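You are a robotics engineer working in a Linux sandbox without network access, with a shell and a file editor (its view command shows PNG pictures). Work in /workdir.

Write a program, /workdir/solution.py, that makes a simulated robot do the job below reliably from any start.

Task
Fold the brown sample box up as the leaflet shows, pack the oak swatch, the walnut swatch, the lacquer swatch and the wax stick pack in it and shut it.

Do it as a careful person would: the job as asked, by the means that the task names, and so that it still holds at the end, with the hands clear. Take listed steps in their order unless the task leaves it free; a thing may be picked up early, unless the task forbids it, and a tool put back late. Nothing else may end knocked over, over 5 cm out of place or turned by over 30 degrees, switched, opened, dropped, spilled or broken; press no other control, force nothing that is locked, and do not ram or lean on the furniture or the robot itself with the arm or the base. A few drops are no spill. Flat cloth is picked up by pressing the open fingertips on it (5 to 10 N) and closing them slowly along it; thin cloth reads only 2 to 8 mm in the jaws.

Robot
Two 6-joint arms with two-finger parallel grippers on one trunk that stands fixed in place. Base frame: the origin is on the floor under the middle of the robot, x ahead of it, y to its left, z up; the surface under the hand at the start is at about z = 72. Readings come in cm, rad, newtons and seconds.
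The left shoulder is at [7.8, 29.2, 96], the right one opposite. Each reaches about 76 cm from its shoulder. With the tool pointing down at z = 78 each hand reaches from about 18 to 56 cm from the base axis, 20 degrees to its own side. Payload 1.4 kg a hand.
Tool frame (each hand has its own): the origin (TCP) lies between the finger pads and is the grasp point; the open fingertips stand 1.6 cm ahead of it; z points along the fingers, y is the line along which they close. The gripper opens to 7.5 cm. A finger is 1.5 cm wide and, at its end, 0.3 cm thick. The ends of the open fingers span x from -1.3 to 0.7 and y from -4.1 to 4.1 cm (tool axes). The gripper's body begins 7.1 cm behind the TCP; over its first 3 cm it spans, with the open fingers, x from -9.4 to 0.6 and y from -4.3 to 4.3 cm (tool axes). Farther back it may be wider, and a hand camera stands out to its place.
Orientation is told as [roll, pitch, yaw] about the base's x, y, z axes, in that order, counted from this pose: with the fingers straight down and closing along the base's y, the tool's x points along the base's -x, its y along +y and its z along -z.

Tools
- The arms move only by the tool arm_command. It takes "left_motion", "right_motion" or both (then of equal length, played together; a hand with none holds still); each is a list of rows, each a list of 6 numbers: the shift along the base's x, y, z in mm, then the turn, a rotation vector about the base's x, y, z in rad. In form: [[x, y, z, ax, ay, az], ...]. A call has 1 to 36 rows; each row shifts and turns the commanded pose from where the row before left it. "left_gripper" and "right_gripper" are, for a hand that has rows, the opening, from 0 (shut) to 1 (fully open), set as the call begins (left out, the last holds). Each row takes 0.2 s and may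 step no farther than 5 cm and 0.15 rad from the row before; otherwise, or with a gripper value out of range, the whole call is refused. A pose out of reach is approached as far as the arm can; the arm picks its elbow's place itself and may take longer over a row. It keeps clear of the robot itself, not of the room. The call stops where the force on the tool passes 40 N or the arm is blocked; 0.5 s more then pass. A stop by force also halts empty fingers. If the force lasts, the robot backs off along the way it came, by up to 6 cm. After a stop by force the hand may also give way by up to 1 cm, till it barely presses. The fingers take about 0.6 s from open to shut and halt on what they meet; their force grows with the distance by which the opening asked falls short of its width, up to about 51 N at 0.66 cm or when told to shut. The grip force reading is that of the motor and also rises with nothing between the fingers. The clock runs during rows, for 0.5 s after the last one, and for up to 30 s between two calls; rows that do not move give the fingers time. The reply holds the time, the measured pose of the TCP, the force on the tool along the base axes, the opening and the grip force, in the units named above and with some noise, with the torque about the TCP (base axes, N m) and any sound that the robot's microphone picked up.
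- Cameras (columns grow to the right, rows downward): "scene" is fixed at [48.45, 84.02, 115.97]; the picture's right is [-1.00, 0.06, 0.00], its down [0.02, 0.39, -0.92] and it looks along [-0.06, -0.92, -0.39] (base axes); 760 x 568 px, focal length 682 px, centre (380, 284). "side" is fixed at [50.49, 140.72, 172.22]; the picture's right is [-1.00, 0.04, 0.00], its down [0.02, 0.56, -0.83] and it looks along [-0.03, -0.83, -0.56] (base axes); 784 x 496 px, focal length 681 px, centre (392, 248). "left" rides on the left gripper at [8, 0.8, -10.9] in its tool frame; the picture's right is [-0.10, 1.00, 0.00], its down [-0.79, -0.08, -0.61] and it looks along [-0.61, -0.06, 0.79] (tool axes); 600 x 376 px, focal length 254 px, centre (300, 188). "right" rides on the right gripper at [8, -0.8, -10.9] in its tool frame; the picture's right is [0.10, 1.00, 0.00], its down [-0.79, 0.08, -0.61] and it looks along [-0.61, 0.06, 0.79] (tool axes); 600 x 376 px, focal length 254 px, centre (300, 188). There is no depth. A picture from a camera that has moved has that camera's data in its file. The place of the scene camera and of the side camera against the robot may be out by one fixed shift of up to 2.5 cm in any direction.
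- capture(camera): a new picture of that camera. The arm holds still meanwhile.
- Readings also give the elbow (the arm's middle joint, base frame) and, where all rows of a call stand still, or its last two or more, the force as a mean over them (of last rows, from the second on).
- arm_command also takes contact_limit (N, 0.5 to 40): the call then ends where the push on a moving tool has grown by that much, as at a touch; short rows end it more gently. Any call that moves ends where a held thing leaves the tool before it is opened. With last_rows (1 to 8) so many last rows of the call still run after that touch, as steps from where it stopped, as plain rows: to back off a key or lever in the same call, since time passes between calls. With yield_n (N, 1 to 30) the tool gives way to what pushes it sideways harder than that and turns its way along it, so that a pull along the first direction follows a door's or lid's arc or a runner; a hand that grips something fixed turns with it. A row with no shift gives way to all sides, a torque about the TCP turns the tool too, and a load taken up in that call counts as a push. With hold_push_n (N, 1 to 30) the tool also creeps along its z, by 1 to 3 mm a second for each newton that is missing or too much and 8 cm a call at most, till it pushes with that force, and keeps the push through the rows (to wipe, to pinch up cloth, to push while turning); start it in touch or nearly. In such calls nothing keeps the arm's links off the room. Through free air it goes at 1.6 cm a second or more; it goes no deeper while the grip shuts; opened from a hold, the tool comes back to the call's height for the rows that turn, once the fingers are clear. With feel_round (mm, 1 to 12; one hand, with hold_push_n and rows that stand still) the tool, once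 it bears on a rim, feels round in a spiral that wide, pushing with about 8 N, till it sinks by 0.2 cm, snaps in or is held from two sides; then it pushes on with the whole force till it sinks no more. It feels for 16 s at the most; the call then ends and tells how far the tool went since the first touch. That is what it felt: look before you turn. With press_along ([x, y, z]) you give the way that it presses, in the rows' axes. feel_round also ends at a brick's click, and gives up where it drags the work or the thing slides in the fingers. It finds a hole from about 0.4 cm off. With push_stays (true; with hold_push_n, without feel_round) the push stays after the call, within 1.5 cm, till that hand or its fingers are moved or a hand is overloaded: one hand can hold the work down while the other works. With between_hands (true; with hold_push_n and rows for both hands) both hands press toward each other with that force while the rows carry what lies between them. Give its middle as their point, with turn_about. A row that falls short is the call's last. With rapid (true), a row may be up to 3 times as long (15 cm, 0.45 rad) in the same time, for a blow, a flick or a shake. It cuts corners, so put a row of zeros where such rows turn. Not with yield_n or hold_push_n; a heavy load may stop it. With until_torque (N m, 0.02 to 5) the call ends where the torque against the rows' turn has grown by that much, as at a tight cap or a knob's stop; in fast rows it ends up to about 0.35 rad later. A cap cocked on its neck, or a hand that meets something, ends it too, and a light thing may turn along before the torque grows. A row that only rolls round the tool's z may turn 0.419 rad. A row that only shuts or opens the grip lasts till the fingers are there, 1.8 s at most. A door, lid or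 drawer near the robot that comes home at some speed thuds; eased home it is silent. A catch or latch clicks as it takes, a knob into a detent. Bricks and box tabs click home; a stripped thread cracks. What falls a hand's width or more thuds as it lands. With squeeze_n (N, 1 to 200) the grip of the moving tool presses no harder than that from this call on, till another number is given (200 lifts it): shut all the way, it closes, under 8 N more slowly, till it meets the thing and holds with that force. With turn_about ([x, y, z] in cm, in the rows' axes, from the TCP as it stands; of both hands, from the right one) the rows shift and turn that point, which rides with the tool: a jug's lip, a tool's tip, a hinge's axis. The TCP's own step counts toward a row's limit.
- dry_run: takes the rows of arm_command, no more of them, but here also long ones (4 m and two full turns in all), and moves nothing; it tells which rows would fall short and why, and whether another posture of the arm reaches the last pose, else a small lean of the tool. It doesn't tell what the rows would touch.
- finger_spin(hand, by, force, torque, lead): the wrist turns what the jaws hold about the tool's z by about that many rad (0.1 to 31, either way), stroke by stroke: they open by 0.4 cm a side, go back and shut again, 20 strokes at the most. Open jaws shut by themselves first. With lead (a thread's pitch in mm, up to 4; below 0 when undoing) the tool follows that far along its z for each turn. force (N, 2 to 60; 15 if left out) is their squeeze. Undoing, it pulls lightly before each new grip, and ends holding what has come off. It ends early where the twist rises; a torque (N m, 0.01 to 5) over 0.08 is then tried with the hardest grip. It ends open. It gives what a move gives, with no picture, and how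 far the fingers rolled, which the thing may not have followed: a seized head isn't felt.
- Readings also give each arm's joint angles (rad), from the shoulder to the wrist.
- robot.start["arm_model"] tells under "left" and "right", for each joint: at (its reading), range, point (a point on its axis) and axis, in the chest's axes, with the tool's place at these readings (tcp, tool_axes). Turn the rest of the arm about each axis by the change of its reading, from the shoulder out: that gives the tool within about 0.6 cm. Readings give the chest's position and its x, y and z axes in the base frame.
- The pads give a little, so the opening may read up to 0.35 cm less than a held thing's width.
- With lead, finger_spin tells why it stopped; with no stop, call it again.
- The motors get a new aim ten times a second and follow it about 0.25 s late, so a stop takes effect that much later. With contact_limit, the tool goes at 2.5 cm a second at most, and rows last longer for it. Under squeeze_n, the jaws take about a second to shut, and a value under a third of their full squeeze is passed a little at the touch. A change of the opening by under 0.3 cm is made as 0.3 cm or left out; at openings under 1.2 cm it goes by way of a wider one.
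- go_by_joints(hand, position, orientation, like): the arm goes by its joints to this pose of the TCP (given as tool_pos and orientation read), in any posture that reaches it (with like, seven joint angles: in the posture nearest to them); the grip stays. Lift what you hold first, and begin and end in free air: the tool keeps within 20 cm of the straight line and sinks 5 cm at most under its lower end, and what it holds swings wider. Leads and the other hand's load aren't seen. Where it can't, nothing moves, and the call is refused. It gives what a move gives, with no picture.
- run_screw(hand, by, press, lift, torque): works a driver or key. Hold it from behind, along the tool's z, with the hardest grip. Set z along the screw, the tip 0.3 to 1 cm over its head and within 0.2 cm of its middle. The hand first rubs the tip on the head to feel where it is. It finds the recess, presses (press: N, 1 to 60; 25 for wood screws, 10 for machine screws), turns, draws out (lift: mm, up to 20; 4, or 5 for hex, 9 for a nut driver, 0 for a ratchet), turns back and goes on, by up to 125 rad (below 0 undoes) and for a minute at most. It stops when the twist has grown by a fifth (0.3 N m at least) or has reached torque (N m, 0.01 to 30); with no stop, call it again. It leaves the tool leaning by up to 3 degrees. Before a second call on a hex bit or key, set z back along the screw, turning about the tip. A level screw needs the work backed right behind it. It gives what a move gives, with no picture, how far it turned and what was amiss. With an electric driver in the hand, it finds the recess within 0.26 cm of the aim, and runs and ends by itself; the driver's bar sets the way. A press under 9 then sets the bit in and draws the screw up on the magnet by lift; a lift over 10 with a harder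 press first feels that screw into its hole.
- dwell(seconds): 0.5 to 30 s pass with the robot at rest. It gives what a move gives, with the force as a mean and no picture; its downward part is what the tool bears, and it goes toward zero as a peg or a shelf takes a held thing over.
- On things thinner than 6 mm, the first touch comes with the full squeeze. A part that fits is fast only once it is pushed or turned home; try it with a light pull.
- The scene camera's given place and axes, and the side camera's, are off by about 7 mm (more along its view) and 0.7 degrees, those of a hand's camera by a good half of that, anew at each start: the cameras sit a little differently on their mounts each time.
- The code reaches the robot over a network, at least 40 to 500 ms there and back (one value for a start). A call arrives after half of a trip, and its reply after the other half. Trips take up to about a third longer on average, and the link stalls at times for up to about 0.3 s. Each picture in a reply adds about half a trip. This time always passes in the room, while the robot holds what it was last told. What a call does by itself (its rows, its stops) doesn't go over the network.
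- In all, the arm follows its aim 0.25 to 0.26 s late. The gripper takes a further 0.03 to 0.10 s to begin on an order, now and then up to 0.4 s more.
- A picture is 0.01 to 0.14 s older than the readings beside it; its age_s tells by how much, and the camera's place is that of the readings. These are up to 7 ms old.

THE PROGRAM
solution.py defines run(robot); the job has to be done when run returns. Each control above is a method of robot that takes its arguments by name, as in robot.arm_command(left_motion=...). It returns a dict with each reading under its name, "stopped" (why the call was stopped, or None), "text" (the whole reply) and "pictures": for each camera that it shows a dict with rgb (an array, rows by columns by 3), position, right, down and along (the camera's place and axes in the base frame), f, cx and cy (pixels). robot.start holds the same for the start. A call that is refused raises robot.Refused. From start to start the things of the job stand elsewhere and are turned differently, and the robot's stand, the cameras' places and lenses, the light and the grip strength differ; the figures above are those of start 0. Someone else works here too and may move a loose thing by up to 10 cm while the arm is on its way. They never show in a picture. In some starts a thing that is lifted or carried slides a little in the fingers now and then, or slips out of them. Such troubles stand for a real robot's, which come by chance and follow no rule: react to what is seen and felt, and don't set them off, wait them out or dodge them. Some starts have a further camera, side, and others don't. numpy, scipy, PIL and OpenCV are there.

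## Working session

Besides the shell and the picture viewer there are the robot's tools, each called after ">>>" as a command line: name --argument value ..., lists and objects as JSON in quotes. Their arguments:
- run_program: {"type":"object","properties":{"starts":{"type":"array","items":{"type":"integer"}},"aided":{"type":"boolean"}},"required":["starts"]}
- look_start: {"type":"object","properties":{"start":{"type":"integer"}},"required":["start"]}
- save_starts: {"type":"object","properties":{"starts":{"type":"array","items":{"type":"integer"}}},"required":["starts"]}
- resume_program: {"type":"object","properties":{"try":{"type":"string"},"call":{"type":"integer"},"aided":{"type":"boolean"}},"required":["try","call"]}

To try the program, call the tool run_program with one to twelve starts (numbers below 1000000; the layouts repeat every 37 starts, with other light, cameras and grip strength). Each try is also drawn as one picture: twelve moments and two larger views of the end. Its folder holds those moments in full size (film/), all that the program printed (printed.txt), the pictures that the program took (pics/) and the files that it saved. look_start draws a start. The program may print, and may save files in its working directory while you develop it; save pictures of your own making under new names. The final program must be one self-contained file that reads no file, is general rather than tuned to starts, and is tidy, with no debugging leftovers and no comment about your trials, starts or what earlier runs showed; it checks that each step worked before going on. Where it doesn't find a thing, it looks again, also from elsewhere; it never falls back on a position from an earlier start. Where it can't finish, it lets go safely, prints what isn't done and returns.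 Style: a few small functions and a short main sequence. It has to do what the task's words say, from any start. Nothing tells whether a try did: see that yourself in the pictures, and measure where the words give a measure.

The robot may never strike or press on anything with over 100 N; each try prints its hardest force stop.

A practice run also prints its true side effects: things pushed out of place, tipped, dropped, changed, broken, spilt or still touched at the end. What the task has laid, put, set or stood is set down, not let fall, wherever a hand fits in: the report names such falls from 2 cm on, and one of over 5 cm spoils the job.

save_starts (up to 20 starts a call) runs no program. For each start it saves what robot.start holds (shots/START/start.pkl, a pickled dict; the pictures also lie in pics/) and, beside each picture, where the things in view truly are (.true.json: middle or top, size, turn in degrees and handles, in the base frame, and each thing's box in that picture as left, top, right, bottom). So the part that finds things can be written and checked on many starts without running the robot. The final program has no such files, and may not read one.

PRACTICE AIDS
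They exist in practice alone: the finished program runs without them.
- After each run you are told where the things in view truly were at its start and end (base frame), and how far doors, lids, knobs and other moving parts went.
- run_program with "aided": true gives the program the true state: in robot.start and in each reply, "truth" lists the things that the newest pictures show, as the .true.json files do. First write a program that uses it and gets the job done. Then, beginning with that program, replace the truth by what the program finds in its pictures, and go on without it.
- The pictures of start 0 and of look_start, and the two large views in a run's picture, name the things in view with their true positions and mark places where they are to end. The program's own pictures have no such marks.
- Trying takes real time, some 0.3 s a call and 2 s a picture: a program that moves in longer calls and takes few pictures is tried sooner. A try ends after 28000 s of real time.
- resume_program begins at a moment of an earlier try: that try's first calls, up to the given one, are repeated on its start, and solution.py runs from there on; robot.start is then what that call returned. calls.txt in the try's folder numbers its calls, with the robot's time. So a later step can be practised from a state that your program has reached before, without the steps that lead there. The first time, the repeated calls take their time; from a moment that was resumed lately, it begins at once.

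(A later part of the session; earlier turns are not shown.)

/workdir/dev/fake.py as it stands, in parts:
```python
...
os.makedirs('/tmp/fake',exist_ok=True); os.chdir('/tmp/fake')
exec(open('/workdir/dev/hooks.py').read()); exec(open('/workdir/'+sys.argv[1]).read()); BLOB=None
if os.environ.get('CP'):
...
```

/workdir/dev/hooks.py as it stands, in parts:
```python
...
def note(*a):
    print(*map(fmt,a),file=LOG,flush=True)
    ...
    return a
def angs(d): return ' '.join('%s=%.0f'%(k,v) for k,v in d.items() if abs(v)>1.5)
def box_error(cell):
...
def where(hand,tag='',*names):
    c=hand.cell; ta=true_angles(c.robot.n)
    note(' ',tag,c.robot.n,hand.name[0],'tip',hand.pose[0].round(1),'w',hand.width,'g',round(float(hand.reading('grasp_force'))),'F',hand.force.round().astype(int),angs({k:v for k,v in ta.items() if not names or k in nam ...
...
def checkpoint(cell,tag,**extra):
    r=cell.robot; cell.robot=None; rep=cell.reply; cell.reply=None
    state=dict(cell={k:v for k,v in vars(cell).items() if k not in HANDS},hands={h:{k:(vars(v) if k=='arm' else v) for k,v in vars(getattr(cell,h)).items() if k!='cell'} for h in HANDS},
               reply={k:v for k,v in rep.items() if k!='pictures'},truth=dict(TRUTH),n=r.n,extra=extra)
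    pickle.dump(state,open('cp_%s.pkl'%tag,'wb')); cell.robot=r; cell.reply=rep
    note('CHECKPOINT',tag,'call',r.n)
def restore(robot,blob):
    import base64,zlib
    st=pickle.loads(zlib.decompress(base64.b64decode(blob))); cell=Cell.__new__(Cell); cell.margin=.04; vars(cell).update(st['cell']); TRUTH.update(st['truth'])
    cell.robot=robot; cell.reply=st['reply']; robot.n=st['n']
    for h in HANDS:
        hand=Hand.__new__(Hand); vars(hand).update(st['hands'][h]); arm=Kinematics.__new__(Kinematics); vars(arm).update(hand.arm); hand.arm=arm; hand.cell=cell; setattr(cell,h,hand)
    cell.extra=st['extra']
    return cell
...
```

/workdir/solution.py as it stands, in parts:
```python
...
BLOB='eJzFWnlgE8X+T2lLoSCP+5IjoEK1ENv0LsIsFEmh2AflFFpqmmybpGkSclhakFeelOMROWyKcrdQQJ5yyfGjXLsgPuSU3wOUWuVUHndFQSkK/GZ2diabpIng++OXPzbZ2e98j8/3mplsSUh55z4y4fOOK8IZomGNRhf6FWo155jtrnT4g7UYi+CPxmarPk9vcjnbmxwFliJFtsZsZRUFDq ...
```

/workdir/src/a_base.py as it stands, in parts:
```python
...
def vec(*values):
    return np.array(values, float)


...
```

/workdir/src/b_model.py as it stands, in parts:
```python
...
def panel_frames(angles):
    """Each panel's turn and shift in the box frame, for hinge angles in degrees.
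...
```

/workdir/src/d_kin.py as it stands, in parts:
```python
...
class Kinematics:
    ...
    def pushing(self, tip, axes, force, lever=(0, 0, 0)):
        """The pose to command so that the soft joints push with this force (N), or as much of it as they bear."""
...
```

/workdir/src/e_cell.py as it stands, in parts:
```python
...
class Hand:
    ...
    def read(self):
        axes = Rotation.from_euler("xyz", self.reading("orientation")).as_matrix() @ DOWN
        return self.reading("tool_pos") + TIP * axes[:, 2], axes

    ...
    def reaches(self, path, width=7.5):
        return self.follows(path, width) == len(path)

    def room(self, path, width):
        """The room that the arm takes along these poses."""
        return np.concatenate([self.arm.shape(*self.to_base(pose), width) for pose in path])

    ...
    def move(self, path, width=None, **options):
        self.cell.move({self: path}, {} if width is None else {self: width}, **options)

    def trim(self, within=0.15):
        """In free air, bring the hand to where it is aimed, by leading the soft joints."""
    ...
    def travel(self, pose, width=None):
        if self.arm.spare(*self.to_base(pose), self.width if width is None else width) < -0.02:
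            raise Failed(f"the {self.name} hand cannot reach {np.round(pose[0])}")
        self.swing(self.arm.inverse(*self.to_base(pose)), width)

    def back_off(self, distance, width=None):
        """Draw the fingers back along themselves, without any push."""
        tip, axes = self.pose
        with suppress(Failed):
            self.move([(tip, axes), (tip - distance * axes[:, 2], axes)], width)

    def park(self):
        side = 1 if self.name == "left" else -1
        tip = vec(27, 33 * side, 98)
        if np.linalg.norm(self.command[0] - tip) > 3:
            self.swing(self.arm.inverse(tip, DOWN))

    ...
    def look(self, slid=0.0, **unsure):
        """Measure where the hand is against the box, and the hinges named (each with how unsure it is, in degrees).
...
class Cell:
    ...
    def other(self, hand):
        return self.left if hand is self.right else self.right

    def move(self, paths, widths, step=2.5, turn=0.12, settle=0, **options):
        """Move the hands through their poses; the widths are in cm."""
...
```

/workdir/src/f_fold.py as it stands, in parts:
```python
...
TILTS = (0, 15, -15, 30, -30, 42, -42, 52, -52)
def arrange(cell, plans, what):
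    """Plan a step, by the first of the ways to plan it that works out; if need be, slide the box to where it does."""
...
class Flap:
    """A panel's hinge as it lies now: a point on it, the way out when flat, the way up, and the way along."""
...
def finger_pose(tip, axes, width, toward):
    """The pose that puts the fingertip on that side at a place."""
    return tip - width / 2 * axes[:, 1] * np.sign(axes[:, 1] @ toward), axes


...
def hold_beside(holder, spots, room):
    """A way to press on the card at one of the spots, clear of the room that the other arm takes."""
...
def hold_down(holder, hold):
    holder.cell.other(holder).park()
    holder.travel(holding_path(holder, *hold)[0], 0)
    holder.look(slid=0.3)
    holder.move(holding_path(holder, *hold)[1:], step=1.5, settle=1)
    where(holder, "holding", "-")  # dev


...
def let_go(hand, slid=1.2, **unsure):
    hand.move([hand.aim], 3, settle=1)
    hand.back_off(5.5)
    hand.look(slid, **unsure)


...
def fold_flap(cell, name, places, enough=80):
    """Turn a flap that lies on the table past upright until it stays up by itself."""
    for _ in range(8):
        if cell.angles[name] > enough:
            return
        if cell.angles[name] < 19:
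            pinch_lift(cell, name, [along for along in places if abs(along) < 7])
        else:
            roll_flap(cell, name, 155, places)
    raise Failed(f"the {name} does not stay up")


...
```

```bash
cd /workdir; dev/log | grep -v -e around -e holding -e 'look.*[0-9]$' | cut -c1-130
```

```text
--- roll fearL 97.83 left 0.0 60 -1 [0.0,10.0,0.3] 12 0 0
  gripped 194 l tip [-9.3,-11.1,2.2] w 0.21 g 53 F [1,-1,1] fearL=-6 boxerr [0.3,0.1] -2.4
  rolled 195 l tip [-5.3,-6.9,3.5] w 0.21 g 53 F [1,-2,1] sideL=77 fearL=98 boxerr [0.2,0.2] -2.4
--- arrange fearL (34, -13) -150
--- steer sideR right 11 3 0 -1
  gripped 207 r tip [9.1,2.8,3.0] w 0.21 g 53 F [0,0,1] sideR=78 boxerr [0.3,0.8] -3.5
  steered 208 r tip [8.7,2.9,3.0] w 0.21 g 53 F [0,1,2] sideR=78 boxerr [-0.2,1.1] -4.0
--- roll fearL 141.67 right 0.0 90 -1 [5.0,-5.0,0.3] 30 35 -45
  gripped 224 r tip [-6.5,-9.7,3.3] w 0.21 g 53 F [0,1,1] fearL=50 boxerr [1.0,0.3] -3.6
  rolled 225 r tip [-7.1,-4.6,3.3] w 0.23 g 53 F [0,-1,1] sideL=79 fearL=141 boxerr [1.0,0.3] -3.6
CHECKPOINT fearL call 231
--- arrange fearR (37, -9) -160
--- steer sideR right 11 3 0 -1
  gripped 240 r tip [9.2,3.2,3.1] w 0.2 g 53 F [0,1,0] sideR=73 boxerr [0.2,0.7] -3.0
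  steered 241 r tip [9.2,3.0,3.2] w 0.2 g 53 F [1,0,0] sideR=74 boxerr [0.3,0.8] -2.3
--- roll fearR 31.65 left 0.0 105 -1 [0.0,10.0,0.3] 12 0 0
TXT 248 left hand out of reach, approached as far as the arm can: row 11 (row 11: the arm would meet the other arm; short by 1.5 c
TXT 250 left hand out of reach, approached as far as the arm can: row 3 (row 3: the arm would meet the other arm; short by 0.7 cm 
--- arrange fearR (40, -13) -170
--- steer sideR right 11 3 0 -1
  gripped 258 r tip [9.4,2.9,2.8] w 0.21 g 53 F [0,1,1] sideR=73 boxerr [0.4,1.2] -2.8
  steered 259 r tip [9.6,2.9,2.8] w 0.21 g 53 F [1,0,0] sideR=73 boxerr [0.6,0.9] -1.5
--- roll fearR 93.94 left 0.0 90 -1 [-5.0,5.0,0.3] 12 0 0
  gripped 272 l tip [9.3,-10.9,2.5] w 0.21 g 53 F [1,-1,1]  boxerr [0.5,1.0] -2.5
  rolled 273 l tip [5.8,-6.8,3.3] w 0.21 g 53 F [2,1,0] fearR=93 sideR=74 boxerr [0.5,1.0] -2.5
--- roll fearR 150.0 left 0.0 90 1 [-5.0,10.0,0.3] 30 35 -45
  gripped 288 l tip [6.5,-9.8,3.0] w 0.2 g 53 F [0,1,0] fearR=46 boxerr [0.4,0.8] -3.4
  rolled 289 l tip [7.3,-4.2,3.3] w 0.23 g 53 F [1,1,1] fearR=147 sideR=73 boxerr [0.3,0.7] -3.4
CHECKPOINT fearR call 295
--- pinch inner right 4.7 1
  shut 300 r tip [4.8,-15.0,-0.2] w 6.83 g 10 F [-1,2,24]  boxerr [0.8,1.4] -3.0
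  rolled 301 r tip [4.8,-13.0,0.7] w 3.85 g 0 F [-1,-3,12] inner=6 boxerr [0.8,1.6] -3.0
--- pinch inner right 4.7 1
  shut 309 r tip [4.9,-14.9,-0.3] w 6.67 g 14 F [0,1,24] inner=6 boxerr [0.9,1.5] -3.5
  rolled 310 r tip [4.8,-13.5,0.8] w 4.77 g 0 F [0,-2,10] inner=9 boxerr [0.8,2.4] -3.5
--- pinch inner right 4.7 1
  shut 319 r tip [5.0,-15.0,-0.3] w 6.83 g 9 F [1,2,26] inner=9 boxerr [1.1,1.4] -3.6
  rolled 320 r tip [5.0,-13.8,1.0] w 4.89 g 10 F [-1,-3,14] inner=44 boxerr [1.0,2.4] -3.6
--- pinch inner right 4.7 1
  shut 329 r tip [4.9,-14.8,-0.3] w 6.65 g 8 F [-1,0,25] inner=12 boxerr [1.1,1.5] -4.0
  rolled 330 r tip [4.9,-13.5,0.9] w 4.83 g 10 F [-1,-3,14] inner=47 boxerr [0.9,2.7] -3.0
--- pinch inner right 4.7 1
  shut 342 r tip [4.8,-14.9,-0.3] w 6.61 g 14 F [0,2,23] inner=13 boxerr [1.0,1.6] -3.7
  rolled 343 r tip [4.8,-13.6,0.9] w 4.9 g 11 F [0,-4,13] inner=48 boxerr [0.9,2.7] -2.7
--- pinch inner right 4.7 1
  shut 353 r tip [4.7,-14.8,-0.3] w 6.55 g 13 F [0,1,21] inner=15 boxerr [1.0,1.8] -3.3
  rolled 354 r tip [4.8,-13.5,0.9] w 4.88 g 8 F [0,-4,12] inner=48 boxerr [1.0,2.8] -2.3
--- pinch inner right 4.7 1
  shut 364 r tip [4.8,-14.8,-0.3] w 6.55 g 10 F [0,1,23] inner=15 boxerr [1.0,1.9] -3.2
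  rolled 365 r tip [4.8,-13.5,0.9] w 4.9 g 7 F [-1,-3,13] inner=49 boxerr [1.1,2.9] -3.2
--- pinch inner right 4.7 1
  shut 377 r tip [4.6,-14.9,-0.3] w 6.55 g 7 F [0,1,23] inner=16 boxerr [1.0,1.9] -3.6
  rolled 378 r tip [4.7,-13.6,0.9] w 4.79 g 9 F [-1,-5,11] inner=50 boxerr [1.0,2.9] -2.6
Traceback (most recent call last):
  File "solution.py", line 1019, in run
    try: job(robot)
  File "solution.py", line 1027, in job
    fold_flap(cell,'inner',(4.7,-4.7,0),enough=50); checkpoint(cell,'inner')
  File "solution.py", line 903, in fold_flap
    raise Failed(f"the {name} does not stay up")
<run_path>.Failed: the inner does not stay up

END fearR=78 bearL=75 top=15 inner=16 sideL=79 sideR=80 bearR=76 fearL=72
```

```bash
cd /workdir
python3 - <<'EOF'
s=open('/workdir/src/f_fold.py').read()
s=s.replace('''    for _ in range(8):
        if cell.angles[name] > enough:
            return
        if cell.angles[name] < 19:
''','''    for attempt in range(10):
        if cell.angles[name] > enough:
            return
        if cell.angles[name] < (19 if attempt < 2 else 11):
''')
s+='''

ROLL_OVER = ((0, 62, 0, 0), (20, 85, 2.4, 0), (45, 95, 2.6, -0.7), (65, 105, 2.8, -2.5), (76, 116, 2.5, -4.5), (83, 130, 1, -7),
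             (86, 142, 0, -8))


def roll_over_path(hand, along, tilt, side, pushed=True):
    """Poses in which one fingertip, on the back of the inner wall, brings the front wall up and the inner wall over."""
    angles, path = hand.cell.angles, []
    axes = Flap(angles, "front").axes(85, tilt, side)
    for front, inner, inward, up in ROLL_OVER:
        turn, shift = panel_frames({**angles, "front": front, "inner": inner})["inner"]
        spot = turn @ vec(along, -15.9, 0) + shift - (0 if path else 1.3 * Y)
        pose = finger_pose(spot, axes, 4.5, Y)
        path.append(hand.pushing(pose, vec(0, inward, up), spot - pose[0]) if pushed else pose)
    return path + [(vec(along, -7.3, 2.0), Flap(angles, "front").axes(90, tilt, side))]


def plan_roll_over(cell):
    for tilt, hand, side in product(TILTS[:7], (cell.left, cell.right), (1, -1)):
        path = roll_over_path(hand, 0, tilt, side, False)
        if hand.reaches(path, 4.2) and hand.reaches(roll_over_path(hand, 0, tilt, side), 4.2):
            hold = hold_beside(cell.other(hand), list(product((0, 5, -5), (4, 1))), hand.room(path, 4.2))
            if hold:
                return hand, (0, tilt, side), hold


def roll_over(cell):
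    hand, how, hold = arrange(cell, [partial(plan_roll_over, cell)], "front wall")
    note("--- roll over", hand.name, *how, *hold)  # dev
    hold_down(cell.other(hand), hold)
    tip, axes = roll_over_path(hand, *how)[0]
    hand.travel((tip + 5 * Z, axes), 4.2)
    hand.look(inner=4, front=4)
    path = roll_over_path(hand, *how)
    hand.move(path[:1])
    hand.trim(0.25)
    for pose in path[1:-1]:
        hand.move([pose], step=0.8)
        where(hand, "over")  # dev
    hand.move(path[-1:], 0, step=0.4, squeeze_n=200, settle=3)
    where(hand, "shut")  # dev
    cell.angles.update(front=90, inner=180)
    let_go(hand, 0.3)
    where(hand, "free")  # dev
    hand.park()
    cell.other(hand).back_off(7)
'''
open('/workdir/src/f_fold.py','w').write(s)
s=open('/workdir/dev/hooks.py').read()
s=s.replace("if abs(v)>1.5)","if abs(v)>1.5 and (k[:4]!='bear' or len(d)<3))")
open('/workdir/dev/hooks.py','w').write(s)
EOF
cat > dev/x5.py <<'EOF'
def job(robot):
    cell=restore(robot,BLOB); L,R=cell.left,cell.right
    fold_flap(cell,'inner',(4.7,-4.7,0),enough=55); checkpoint(cell,'inner')
    roll_over(cell); checkpoint(cell,'front')
EOF
dev/go x5.py 17 runs/033_start17/cp_fearR.pkl
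```

```text
--- pinch inner right 4.7 1
--- pinch inner right 4.7 1
--- arrange inner (37, -17) -170
--- steer sideR right 11 3 0 -1
--- roll inner 146.52 right 0 15 1
CHECKPOINT inner call 328
--- roll over left 0 15 1 [0.0,4.0,0.3] 12 0 -45
CHECKPOINT front call 344
END fearR=77 sideR=75 fearL=74 sideL=79

0.7s
```

```bash
cd /workdir; wc -l src/*.py dev/hooks.py; cat dev/x5.py; cat dev/go
```

```text
   64 src/a_base.py
  155 src/b_model.py
  142 src/c_view.py
  113 src/d_kin.py
  194 src/e_cell.py
  328 src/f_fold.py
   73 dev/hooks.py
 1069 total
def job(robot):
    cell=restore(robot,BLOB); L,R=cell.left,cell.right
    fold_flap(cell,'inner',(4.7,-4.7,0),enough=55); checkpoint(cell,'inner')
    roll_over(cell); checkpoint(cell,'front')
#!/bin/bash
# go xN.py start [cp.pkl] : dry test and build
cd /workdir; CP=$3 python3 dev/fake.py dev/$1 $2 | cut -c1-200 | tail -${T:-30}; dev/mk2 dev/$1 $3
```

```bash
cd /workdir; cat src/a_base.py src/b_model.py src/c_view.py
```

```text
from contextlib import suppress
from functools import lru_cache, partial
from itertools import product

import cv2
import numpy as np
from scipy.ndimage import map_coordinates
from scipy.spatial.distance import cdist
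from scipy.spatial.transform import Rotation

HANDS = ("left", "right")
DOWN = np.diag([-1.0, 1.0, -1.0])
X, Y, Z = np.eye(3)
TIP = 1.6
CARD = 0.3


def vec(*values):
    return np.array(values, float)


def unit(v):
    return v / np.maximum(np.linalg.norm(v, axis=-1, keepdims=True), 1e-9)


def rot(v):
    angle = float(np.sqrt(v[0] ** 2 + v[1] ** 2 + v[2] ** 2))
    if angle < 1e-12:
        return np.eye(3)
    k = np.array([[0, -v[2], v[1]], [v[2], 0, -v[0]], [-v[1], v[0], 0]]) / angle
    return np.eye(3) + np.sin(angle) * k + (1 - np.cos(angle)) * k @ k


def rotvec(matrix):
    return Rotation.from_matrix(matrix).as_rotvec()


def turn_z(degrees):
    return rot([0, 0, np.radians(degrees)])


def heading(degrees):
    return vec(np.cos(np.radians(degrees)), np.sin(np.radians(degrees)), 0)


def wrap(degrees, period=360):
    return (degrees + period / 2) % period - period / 2


def tool_axes(back, camera):
    """The tool's axes when its body lies toward `back` of the fingertips and its camera toward `camera`."""
    z = -unit(back)
    x = unit(camera - (camera @ z) * z)
    return np.array([x, np.cross(z, x), z]).T


def leaning(toward, degrees):
    return np.cos(np.radians(degrees)) * Z + np.sin(np.radians(degrees)) * toward


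class Failed(Exception):
    """A step did not work."""


# ---- The box: panels in the flat blank's frame (cm; x to its right, y to the lid) ----

def mirrored(half):
    return half + [(-x, y) for x, y in half[::-1]]


def make_panels():
    """name: (parent, point on the hinge, outward direction, outline)."""
    panels = {
        "floor": (None, (0, 0), (0, 1), mirrored([(8.65, -7.66), (8.65, 7.66)])),
        "front": ("floor", (0, -7.66), (0, -1), mirrored([(8.75, -12.36), (8.75, -7.66)])),
        "top": ("front", (0, -12.36), (0, -1), mirrored([(8.35, -13.04), (8.35, -12.36)])),
        "inner": ("top", (0, -13.04), (0, -1), mirrored([
            (3.0, -17.55), (3.15, -17.85), (6.3, -17.85), (6.45, -17.55), (8.02, -17.55), (8.35, -13.04)])),
        "back": ("floor", (0, 7.66), (0, 1), mirrored([(8.5, 7.66), (8.5, 12.38)])),
        "lid": ("back", (0, 12.38), (0, 1), mirrored([(8.15, 12.38), (8.15, 26.65)])),
        "tuck": ("lid", (0, 26.65), (0, 1), mirrored([(7.75, 26.65), (6.55, 30.6)]))}
    for tag, s in (("R", 1), ("L", -1)):
        for name, parent, point, out, outline in (
                ("side", "floor", (8.65, 0), (1, 0), [(8.65, -7.33), (13.35, -7.33), (13.35, 7.33), (8.65, 7.33)]),
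                ("fear", "side" + tag, (11, -7.33), (0, -1),
                 [(8.95, -13.3), (12.05, -13.3), (13.17, -11.4), (13.17, -7.33), (8.95, -7.33)]),
                ("bear", "side" + tag, (11, 7.33), (0, 1),
                 [(8.95, 7.33), (13.17, 7.33), (13.17, 10.85), (12.05, 12.75), (8.95, 12.75)]),
                ("wing", "lid", (8.15, 19.5), (1, 0),
                 [(8.15, 13.0), (9.15, 13.3), (10.1, 14.05), (11.1, 15.35), (12.08, 17.05), (12.08, 24.5), (8.15, 25.95)])):
            panels[name + tag] = (parent, (s * point[0], point[1]), (s * out[0], out[1]),
                                  [(s * x, y) for x, y in outline][::s])
    return {name: (parent, vec(*point, CARD / 2), vec(*out, 0), np.array(outline, float))
            for name, (parent, point, out, outline) in panels.items()}


PANELS = make_panels()
NAMES = list(PANELS)
HINGES = [name for name in NAMES[1:] if name != "top"]
SLOTS = [np.array([(s * 2.9, -7.28), (s * 2.9, -6.76), (s * 6.6, -6.76), (s * 6.6, -7.28)][::s]) for s in (1, -1)]


def panel_frames(angles):
    """Each panel's turn and shift in the box frame, for hinge angles in degrees.

    The inner wall's angle is shared between the two creases of the wall's top.
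    """
    frames = {"floor": (np.eye(3), np.zeros(3))}
    angles = {**angles, "top": angles["inner"] / 2, "inner": angles["inner"] / 2}
    for name in NAMES[1:]:
        parent, point, out, _ = PANELS[name]
        turn, shift = frames[parent]
        fold = rot(vec(out[1], -out[0], 0) * np.radians(angles[name]))
        frames[name] = (turn @ fold, shift + turn @ (point - fold @ point))
    return frames


def inside(outline, points):
    x, y = points[..., 0, None], points[..., 1, None]
    a, b = outline, np.roll(outline, -1, 0)
    rise = np.where(a[:, 1] == b[:, 1], 1e-9, b[:, 1] - a[:, 1])
    crossed = ((a[:, 1] > y) != (b[:, 1] > y)) & (x < a[:, 0] + (y - a[:, 1]) * (b[:, 0] - a[:, 0]) / rise)
    return crossed.sum(-1) % 2 == 1


def make_rim():
    """Points along all panel edges: panel, place, outward normal, and whether the edge is a cut."""
    rim = []
    loops = [(i, PANELS[name][3]) for i, name in enumerate(NAMES)] + [(0, slot) for slot in SLOTS]
    for index, outline in loops:
        for a, b in zip(outline, np.roll(outline, -1, 0)):
            length = np.linalg.norm(b - a)
            if length < 0.9:
                continue
            normal = vec(b[1] - a[1], a[0] - b[0]) / length
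            for t in np.linspace(0.35 / length, 1 - 0.35 / length, int(length * 2)):
                point = a + t * (b - a)
                joined = any(inside(p[3], point + 0.05 * normal) for i, p in enumerate(PANELS.values()) if i != index)
                rim.append((index, *point, CARD / 2, *normal, 0, not joined))
    rim = np.array(rim)
    return rim[:, 0].astype(int), rim[:, 1:4], rim[:, 4:7], rim[:, 7] > 0


RIM_PANEL, RIM_POINT, RIM_NORMAL, RIM_CUT = make_rim()


def make_grid():
    """Points all over each panel."""
    grid = np.mgrid[-13.3:13.4:0.7, -17.8:30.6:0.7, CARD / 2:CARD].reshape(3, -1).T
    return {name: np.r_[grid[inside(PANELS[name][3], grid)], RIM_POINT[RIM_PANEL == i]] for i, name in enumerate(NAMES)}


GRID = make_grid()


def card_points(angles, without=()):
    frames = panel_frames(angles)
    return np.concatenate([GRID[name] @ frames[name][0].T + frames[name][1] for name in NAMES if name not in without])


def card_depths(frames, eye, points):
    """For each panel, where the rays from the eye through the points meet it (1 is at the point)."""
    depths = np.full((len(NAMES), len(points)), np.inf)
    for i, name in enumerate(NAMES):
        turn, shift = frames[name]
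        start, ray = (eye - shift) @ turn, (points - eye) @ turn
        face = CARD if start[2] > CARD / 2 else 0.0
        t = (face - start[2]) / np.where(ray[:, 2] == 0, 1e-9, ray[:, 2])
        spot = start + t[:, None] * ray
        hit = (t > 0) & inside(PANELS[name][3], spot)
        if i == 0:
            hit &= ~(inside(SLOTS[0], spot) | inside(SLOTS[1], spot))
        depths[i, hit] = t[hit]
    return depths


def visible_edges(angles, eye):
    """Places where, seen from the eye, brown card borders on a dark cut edge or on the background.

    Returns the panels, the points, the edges' directions, and directions that lead off the brown.
    """
    frames = panel_frames(angles)
    turns = np.array([frames[name][0] for name in NAMES])[RIM_PANEL]
    shifts = np.array([frames[name][1] for name in NAMES])[RIM_PANEL]
    middle = np.einsum("nij,nj->ni", turns, RIM_POINT) + shifts
    out = np.einsum("nij,nj->ni", turns, RIM_NORMAL)
    along = np.cross(turns[:, :, 2], out)
    view = unit(eye - middle)
    facing = (view * turns[:, :, 2]).sum(1)
    face = turns[:, :, 2] * np.sign(facing)[:, None]
    across = unit(np.cross(along, view))
    across *= np.sign((across * out).sum(1))[:, None]
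    near, far = middle + face * CARD / 2, middle - face * CARD / 2
    reach = np.linalg.norm(eye - middle, axis=1)
    cut_shows = RIM_CUT & (CARD * (view * out).sum(1) / reach > 0.004)
    near = np.where(RIM_CUT[:, None], near, middle + across * CARD / 2)
    outer = np.where(cut_shows[:, None], far, near)
    own = RIM_PANEL[None] == np.arange(len(NAMES))[:, None]
    depths = np.where(own, np.inf, card_depths(frames, eye, near - across * 0.1)).min(0)
    shown = depths > 1 - 0.25 / reach
    behind = np.where(own & (RIM_PANEL > 0), np.inf, card_depths(frames, eye, outer + across * 0.1)).min(0)
    first = shown & (np.abs(facing) > 0.1) & (cut_shows | np.isinf(behind))
    second = shown & cut_shows & np.isfinite(behind) & (behind > 1)
    return (np.r_[RIM_PANEL[first], RIM_PANEL[second]], np.r_[near[first], far[second]],
            np.r_[along[first], along[second]], np.r_[across[first], -across[second]])


def carried_by(hinge):
    """Which panels turn with a hinge."""
    moved = {hinge}
    for name in NAMES:
        if PANELS[name][0] in moved:
            moved.add(name)
    return np.array([name in moved for name in NAMES])


CARRIED = {hinge: carried_by(hinge) for hinge in HINGES}


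# ---- Pictures ----

class View:
    """One picture with its camera; eye and axes are in whatever frame the caller sets."""

    def __init__(self, picture):
        self.rgb = np.asarray(picture["rgb"])
        self.eye = vec(*picture["position"])
        u, _, v = np.linalg.svd(np.array([picture["right"], picture["down"], picture["along"]]).T)
        self.axes = u @ v
        self.f, self.centre = picture["f"], vec(picture["cx"], picture["cy"])
        colour = self.rgb.astype(np.float32)
        self.brown = cv2.GaussianBlur(colour[..., 0] - colour[..., 2], (0, 0), 0.6)
        self.level = max(float(np.percentile(self.brown, 97)), 25.0)
        bright = colour.max(2)
        dark = (bright < 0.42 * np.percentile(bright, 90)) & (self.brown < 0.22 * self.level)
        thick = cv2.morphologyEx(dark.astype(np.uint8), cv2.MORPH_OPEN, np.ones((9, 9)))
        self.masked = cv2.dilate(thick, np.ones((9, 9)))

    def pixels(self, points):
        local = (points - self.eye) @ self.axes
        return local[..., :2] / np.maximum(local[..., 2:], 0.5) * self.f + self.centre

    def rays(self, pixels):
        flat = (np.asarray(pixels, float) - self.centre) / self.f
        return np.concatenate([flat, np.ones_like(flat[..., :1])], -1) @ self.axes.T

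    def on_plane(self, pixels, z):
        rays = self.rays(pixels)
        return self.eye + rays * ((z - self.eye[2]) / rays[..., 2])[..., None]

    def shift(self, step, about):
        turn = rot(step[3:])
        self.eye, self.axes = about + turn @ (self.eye - about) + step[:3], turn @ self.axes


def sample(image, pixels, order=1, outside=0.0):
    return map_coordinates(image, [pixels[..., 1] - 0.5, pixels[..., 0] - 0.5], order=order, cval=outside)


def edge_profiles(view, angles, radius):
    """How strongly brown ends at each offset across each edge that the model predicts."""
    panel, points, along, across = visible_edges(angles, view.eye)
    at = view.pixels(points)
    tangent = unit(view.pixels(points + 0.05 * along) - at)
    normal = np.c_[tangent[:, 1], -tangent[:, 0]]
    normal *= np.sign(((view.pixels(points + 0.05 * across) - at) * normal).sum(1))[:, None]
    keep = (sample(view.masked, at, 0, 1) == 0) & ((points - view.eye) @ view.axes[:, 2] > 2)
    panel, points, at, normal, tangent = panel[keep], points[keep], at[keep], normal[keep], tangent[keep]
    offsets = np.arange(-radius - 1, radius + 1.01, 0.5)
    line = at[:, None] + offsets[None, :, None] * normal[:, None]
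    values = sum(sample(view.brown, line + k * tangent[:, None]) for k in (-1.5, 0, 1.5)) / 3
    drop = (values[:, :-4] - values[:, 4:]) / view.level
    drop *= sample(view.masked, line[:, 2:-2], 0, 1) == 0
    return panel, points, at, normal, offsets[2:-2], np.clip(drop, 0, None)


def match_edges(view, angles, radius):
    panel, points, at, normal, offsets, drop = edge_profiles(view, angles, radius)
    score = np.minimum(drop, 0.3 + 0.3 * drop) * (1 - 0.5 * (offsets / (radius + 0.5)) ** 2)
    best = score.argmax(1)
    near = np.abs(offsets[None] - offsets[best][:, None]) <= 1.0
    weights = near * drop ** 2 + 1e-9 * near
    return panel, points, at, normal, (weights * offsets).sum(1) / weights.sum(1), drop[np.arange(len(best)), best] > 0.1


def fit_view(view, angles, about, spread, free, radii, unsure=()):
    """Move the view (about a point) and the free hinges until the model's edges lie on the picture's.

    spread: how far the view may be off (three in cm, three in degrees); free: the same for hinges.
    The panels that hang on the unsure hinges are left out.
    """
    prior = 1 / np.r_[spread[:3], np.radians(spread[3:]), np.radians(list(free.values()))] ** 2
    total = np.zeros(len(prior))
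    for radius in radii:
        panel, points, at, normal, offset, found = match_edges(view, angles, radius)
        for name in unsure:
            found &= ~CARRIED[name][panel]
        if found.sum() < 8:
            break
        frames = panel_frames(angles)
        motions = [np.broadcast_to(-axis, points.shape) for axis in np.eye(3)]
        motions += [-np.cross(axis, points - about - total[:3]) for axis in np.eye(3)]
        for name in free:
            turn, shift = frames[name]
            _, point, out, _ = PANELS[name]
            motions.append(np.cross(turn @ vec(out[1], -out[0], 0), points - turn @ point - shift) * CARRIED[name][panel, None])
        jacobian = np.stack([((view.pixels(points + 1e-4 * m) - at) * normal).sum(1) * 1e4 for m in motions], 1)
        step, noise = np.zeros(len(prior)), max(radius / 4, 0.8)
        for scale in (3, 2, 1.5, 1, 1, 1):
            weight = found / (1 + ((offset - jacobian @ step) / (scale * noise)) ** 2) / (2 * noise) ** 2
            step = np.linalg.solve(jacobian.T @ (jacobian * weight[:, None]) + np.diag(prior),
                                   jacobian.T @ (weight * offset) - prior * total)
        view.shift(step[:6], about + total[:3])
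        for name, change in zip(free, step[6:]):
            angles[name] += np.degrees(change)
        total += step
    panel, _, _, _, offset, found = match_edges(view, angles, 4)
    good = found & (np.abs(offset) < 1.6)
    return {name: (int(good[panel == i].sum()), int((panel == i).sum())) for i, name in enumerate(NAMES)}


def scan_hinge(view, angles, hinges, spread):
    """Set hinges that bend together to the angle, near the expected one, that the picture bears out best."""
    def support(change):
        trial = {**angles, **{name: angles[name] + change for name in hinges}}
        panel, _, _, _, _, drop = edge_profiles(view, trial, 3)
        seen = np.minimum(drop[CARRIED[hinges[0]][panel]].max(1, initial=0), 0.3) / 0.3
        return (seen - 0.4).sum() - (change / spread) ** 2

    change = max(np.linspace(-2 * spread, 2 * spread, 25), key=support)
    for name in hinges:
        angles[name] += change


def finger_tips(pictures):
    """Pixels of the two open fingertips, from pictures with different backgrounds."""
    bright = np.max([np.asarray(p["rgb"]).max(2) for p in pictures], 0).astype(np.float32)
    tips = []
    for column, lean in ((230, -1), (370, 1)):
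        patch = cv2.resize(bright[130:220, column - 45:column + 45], None, fx=4, fy=4, interpolation=cv2.INTER_LINEAR)
        seed = (330, 180 + lean * 60)
        finger = np.median(patch[seed[0] - 10:seed[0] + 10, seed[1] - 10:seed[1] + 10])
        dark = (patch < 0.55 * finger + 0.45 * np.percentile(patch[:200], 50)).astype(np.uint8)
        _, labels = cv2.connectedComponents(cv2.morphologyEx(dark, cv2.MORPH_OPEN, cv2.getStructuringElement(cv2.MORPH_ELLIPSE, (15, 15))))
        rows, columns = np.nonzero(labels == labels[seed])
        top = rows.min()
        tips.append((column - 45 + (columns[rows < top + 10].mean() + 0.5) / 4, 130 + top / 4))
    return np.array(tips)


def camera_mount(pictures, tool):
    """The hand camera's place and axes in the tool frame, set so that it sees the fingertips where they are."""
    view = View(pictures[0])
    view.eye, view.axes = (view.eye - tool[0]) @ tool[1], tool[1].T @ view.axes
    rays = unit(view.rays(finger_tips(pictures)))
    across = [np.eye(3) - np.outer(ray, ray) for ray in rays]
    tips = [vec(0.5, -3.97, TIP), vec(0.5, 3.97, TIP)]
    eye = np.linalg.solve(sum(across), sum(a @ tip for a, tip in zip(across, tips)))
    return (eye if np.linalg.norm(eye - view.eye) < 1.8 else view.eye), view.axes
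```

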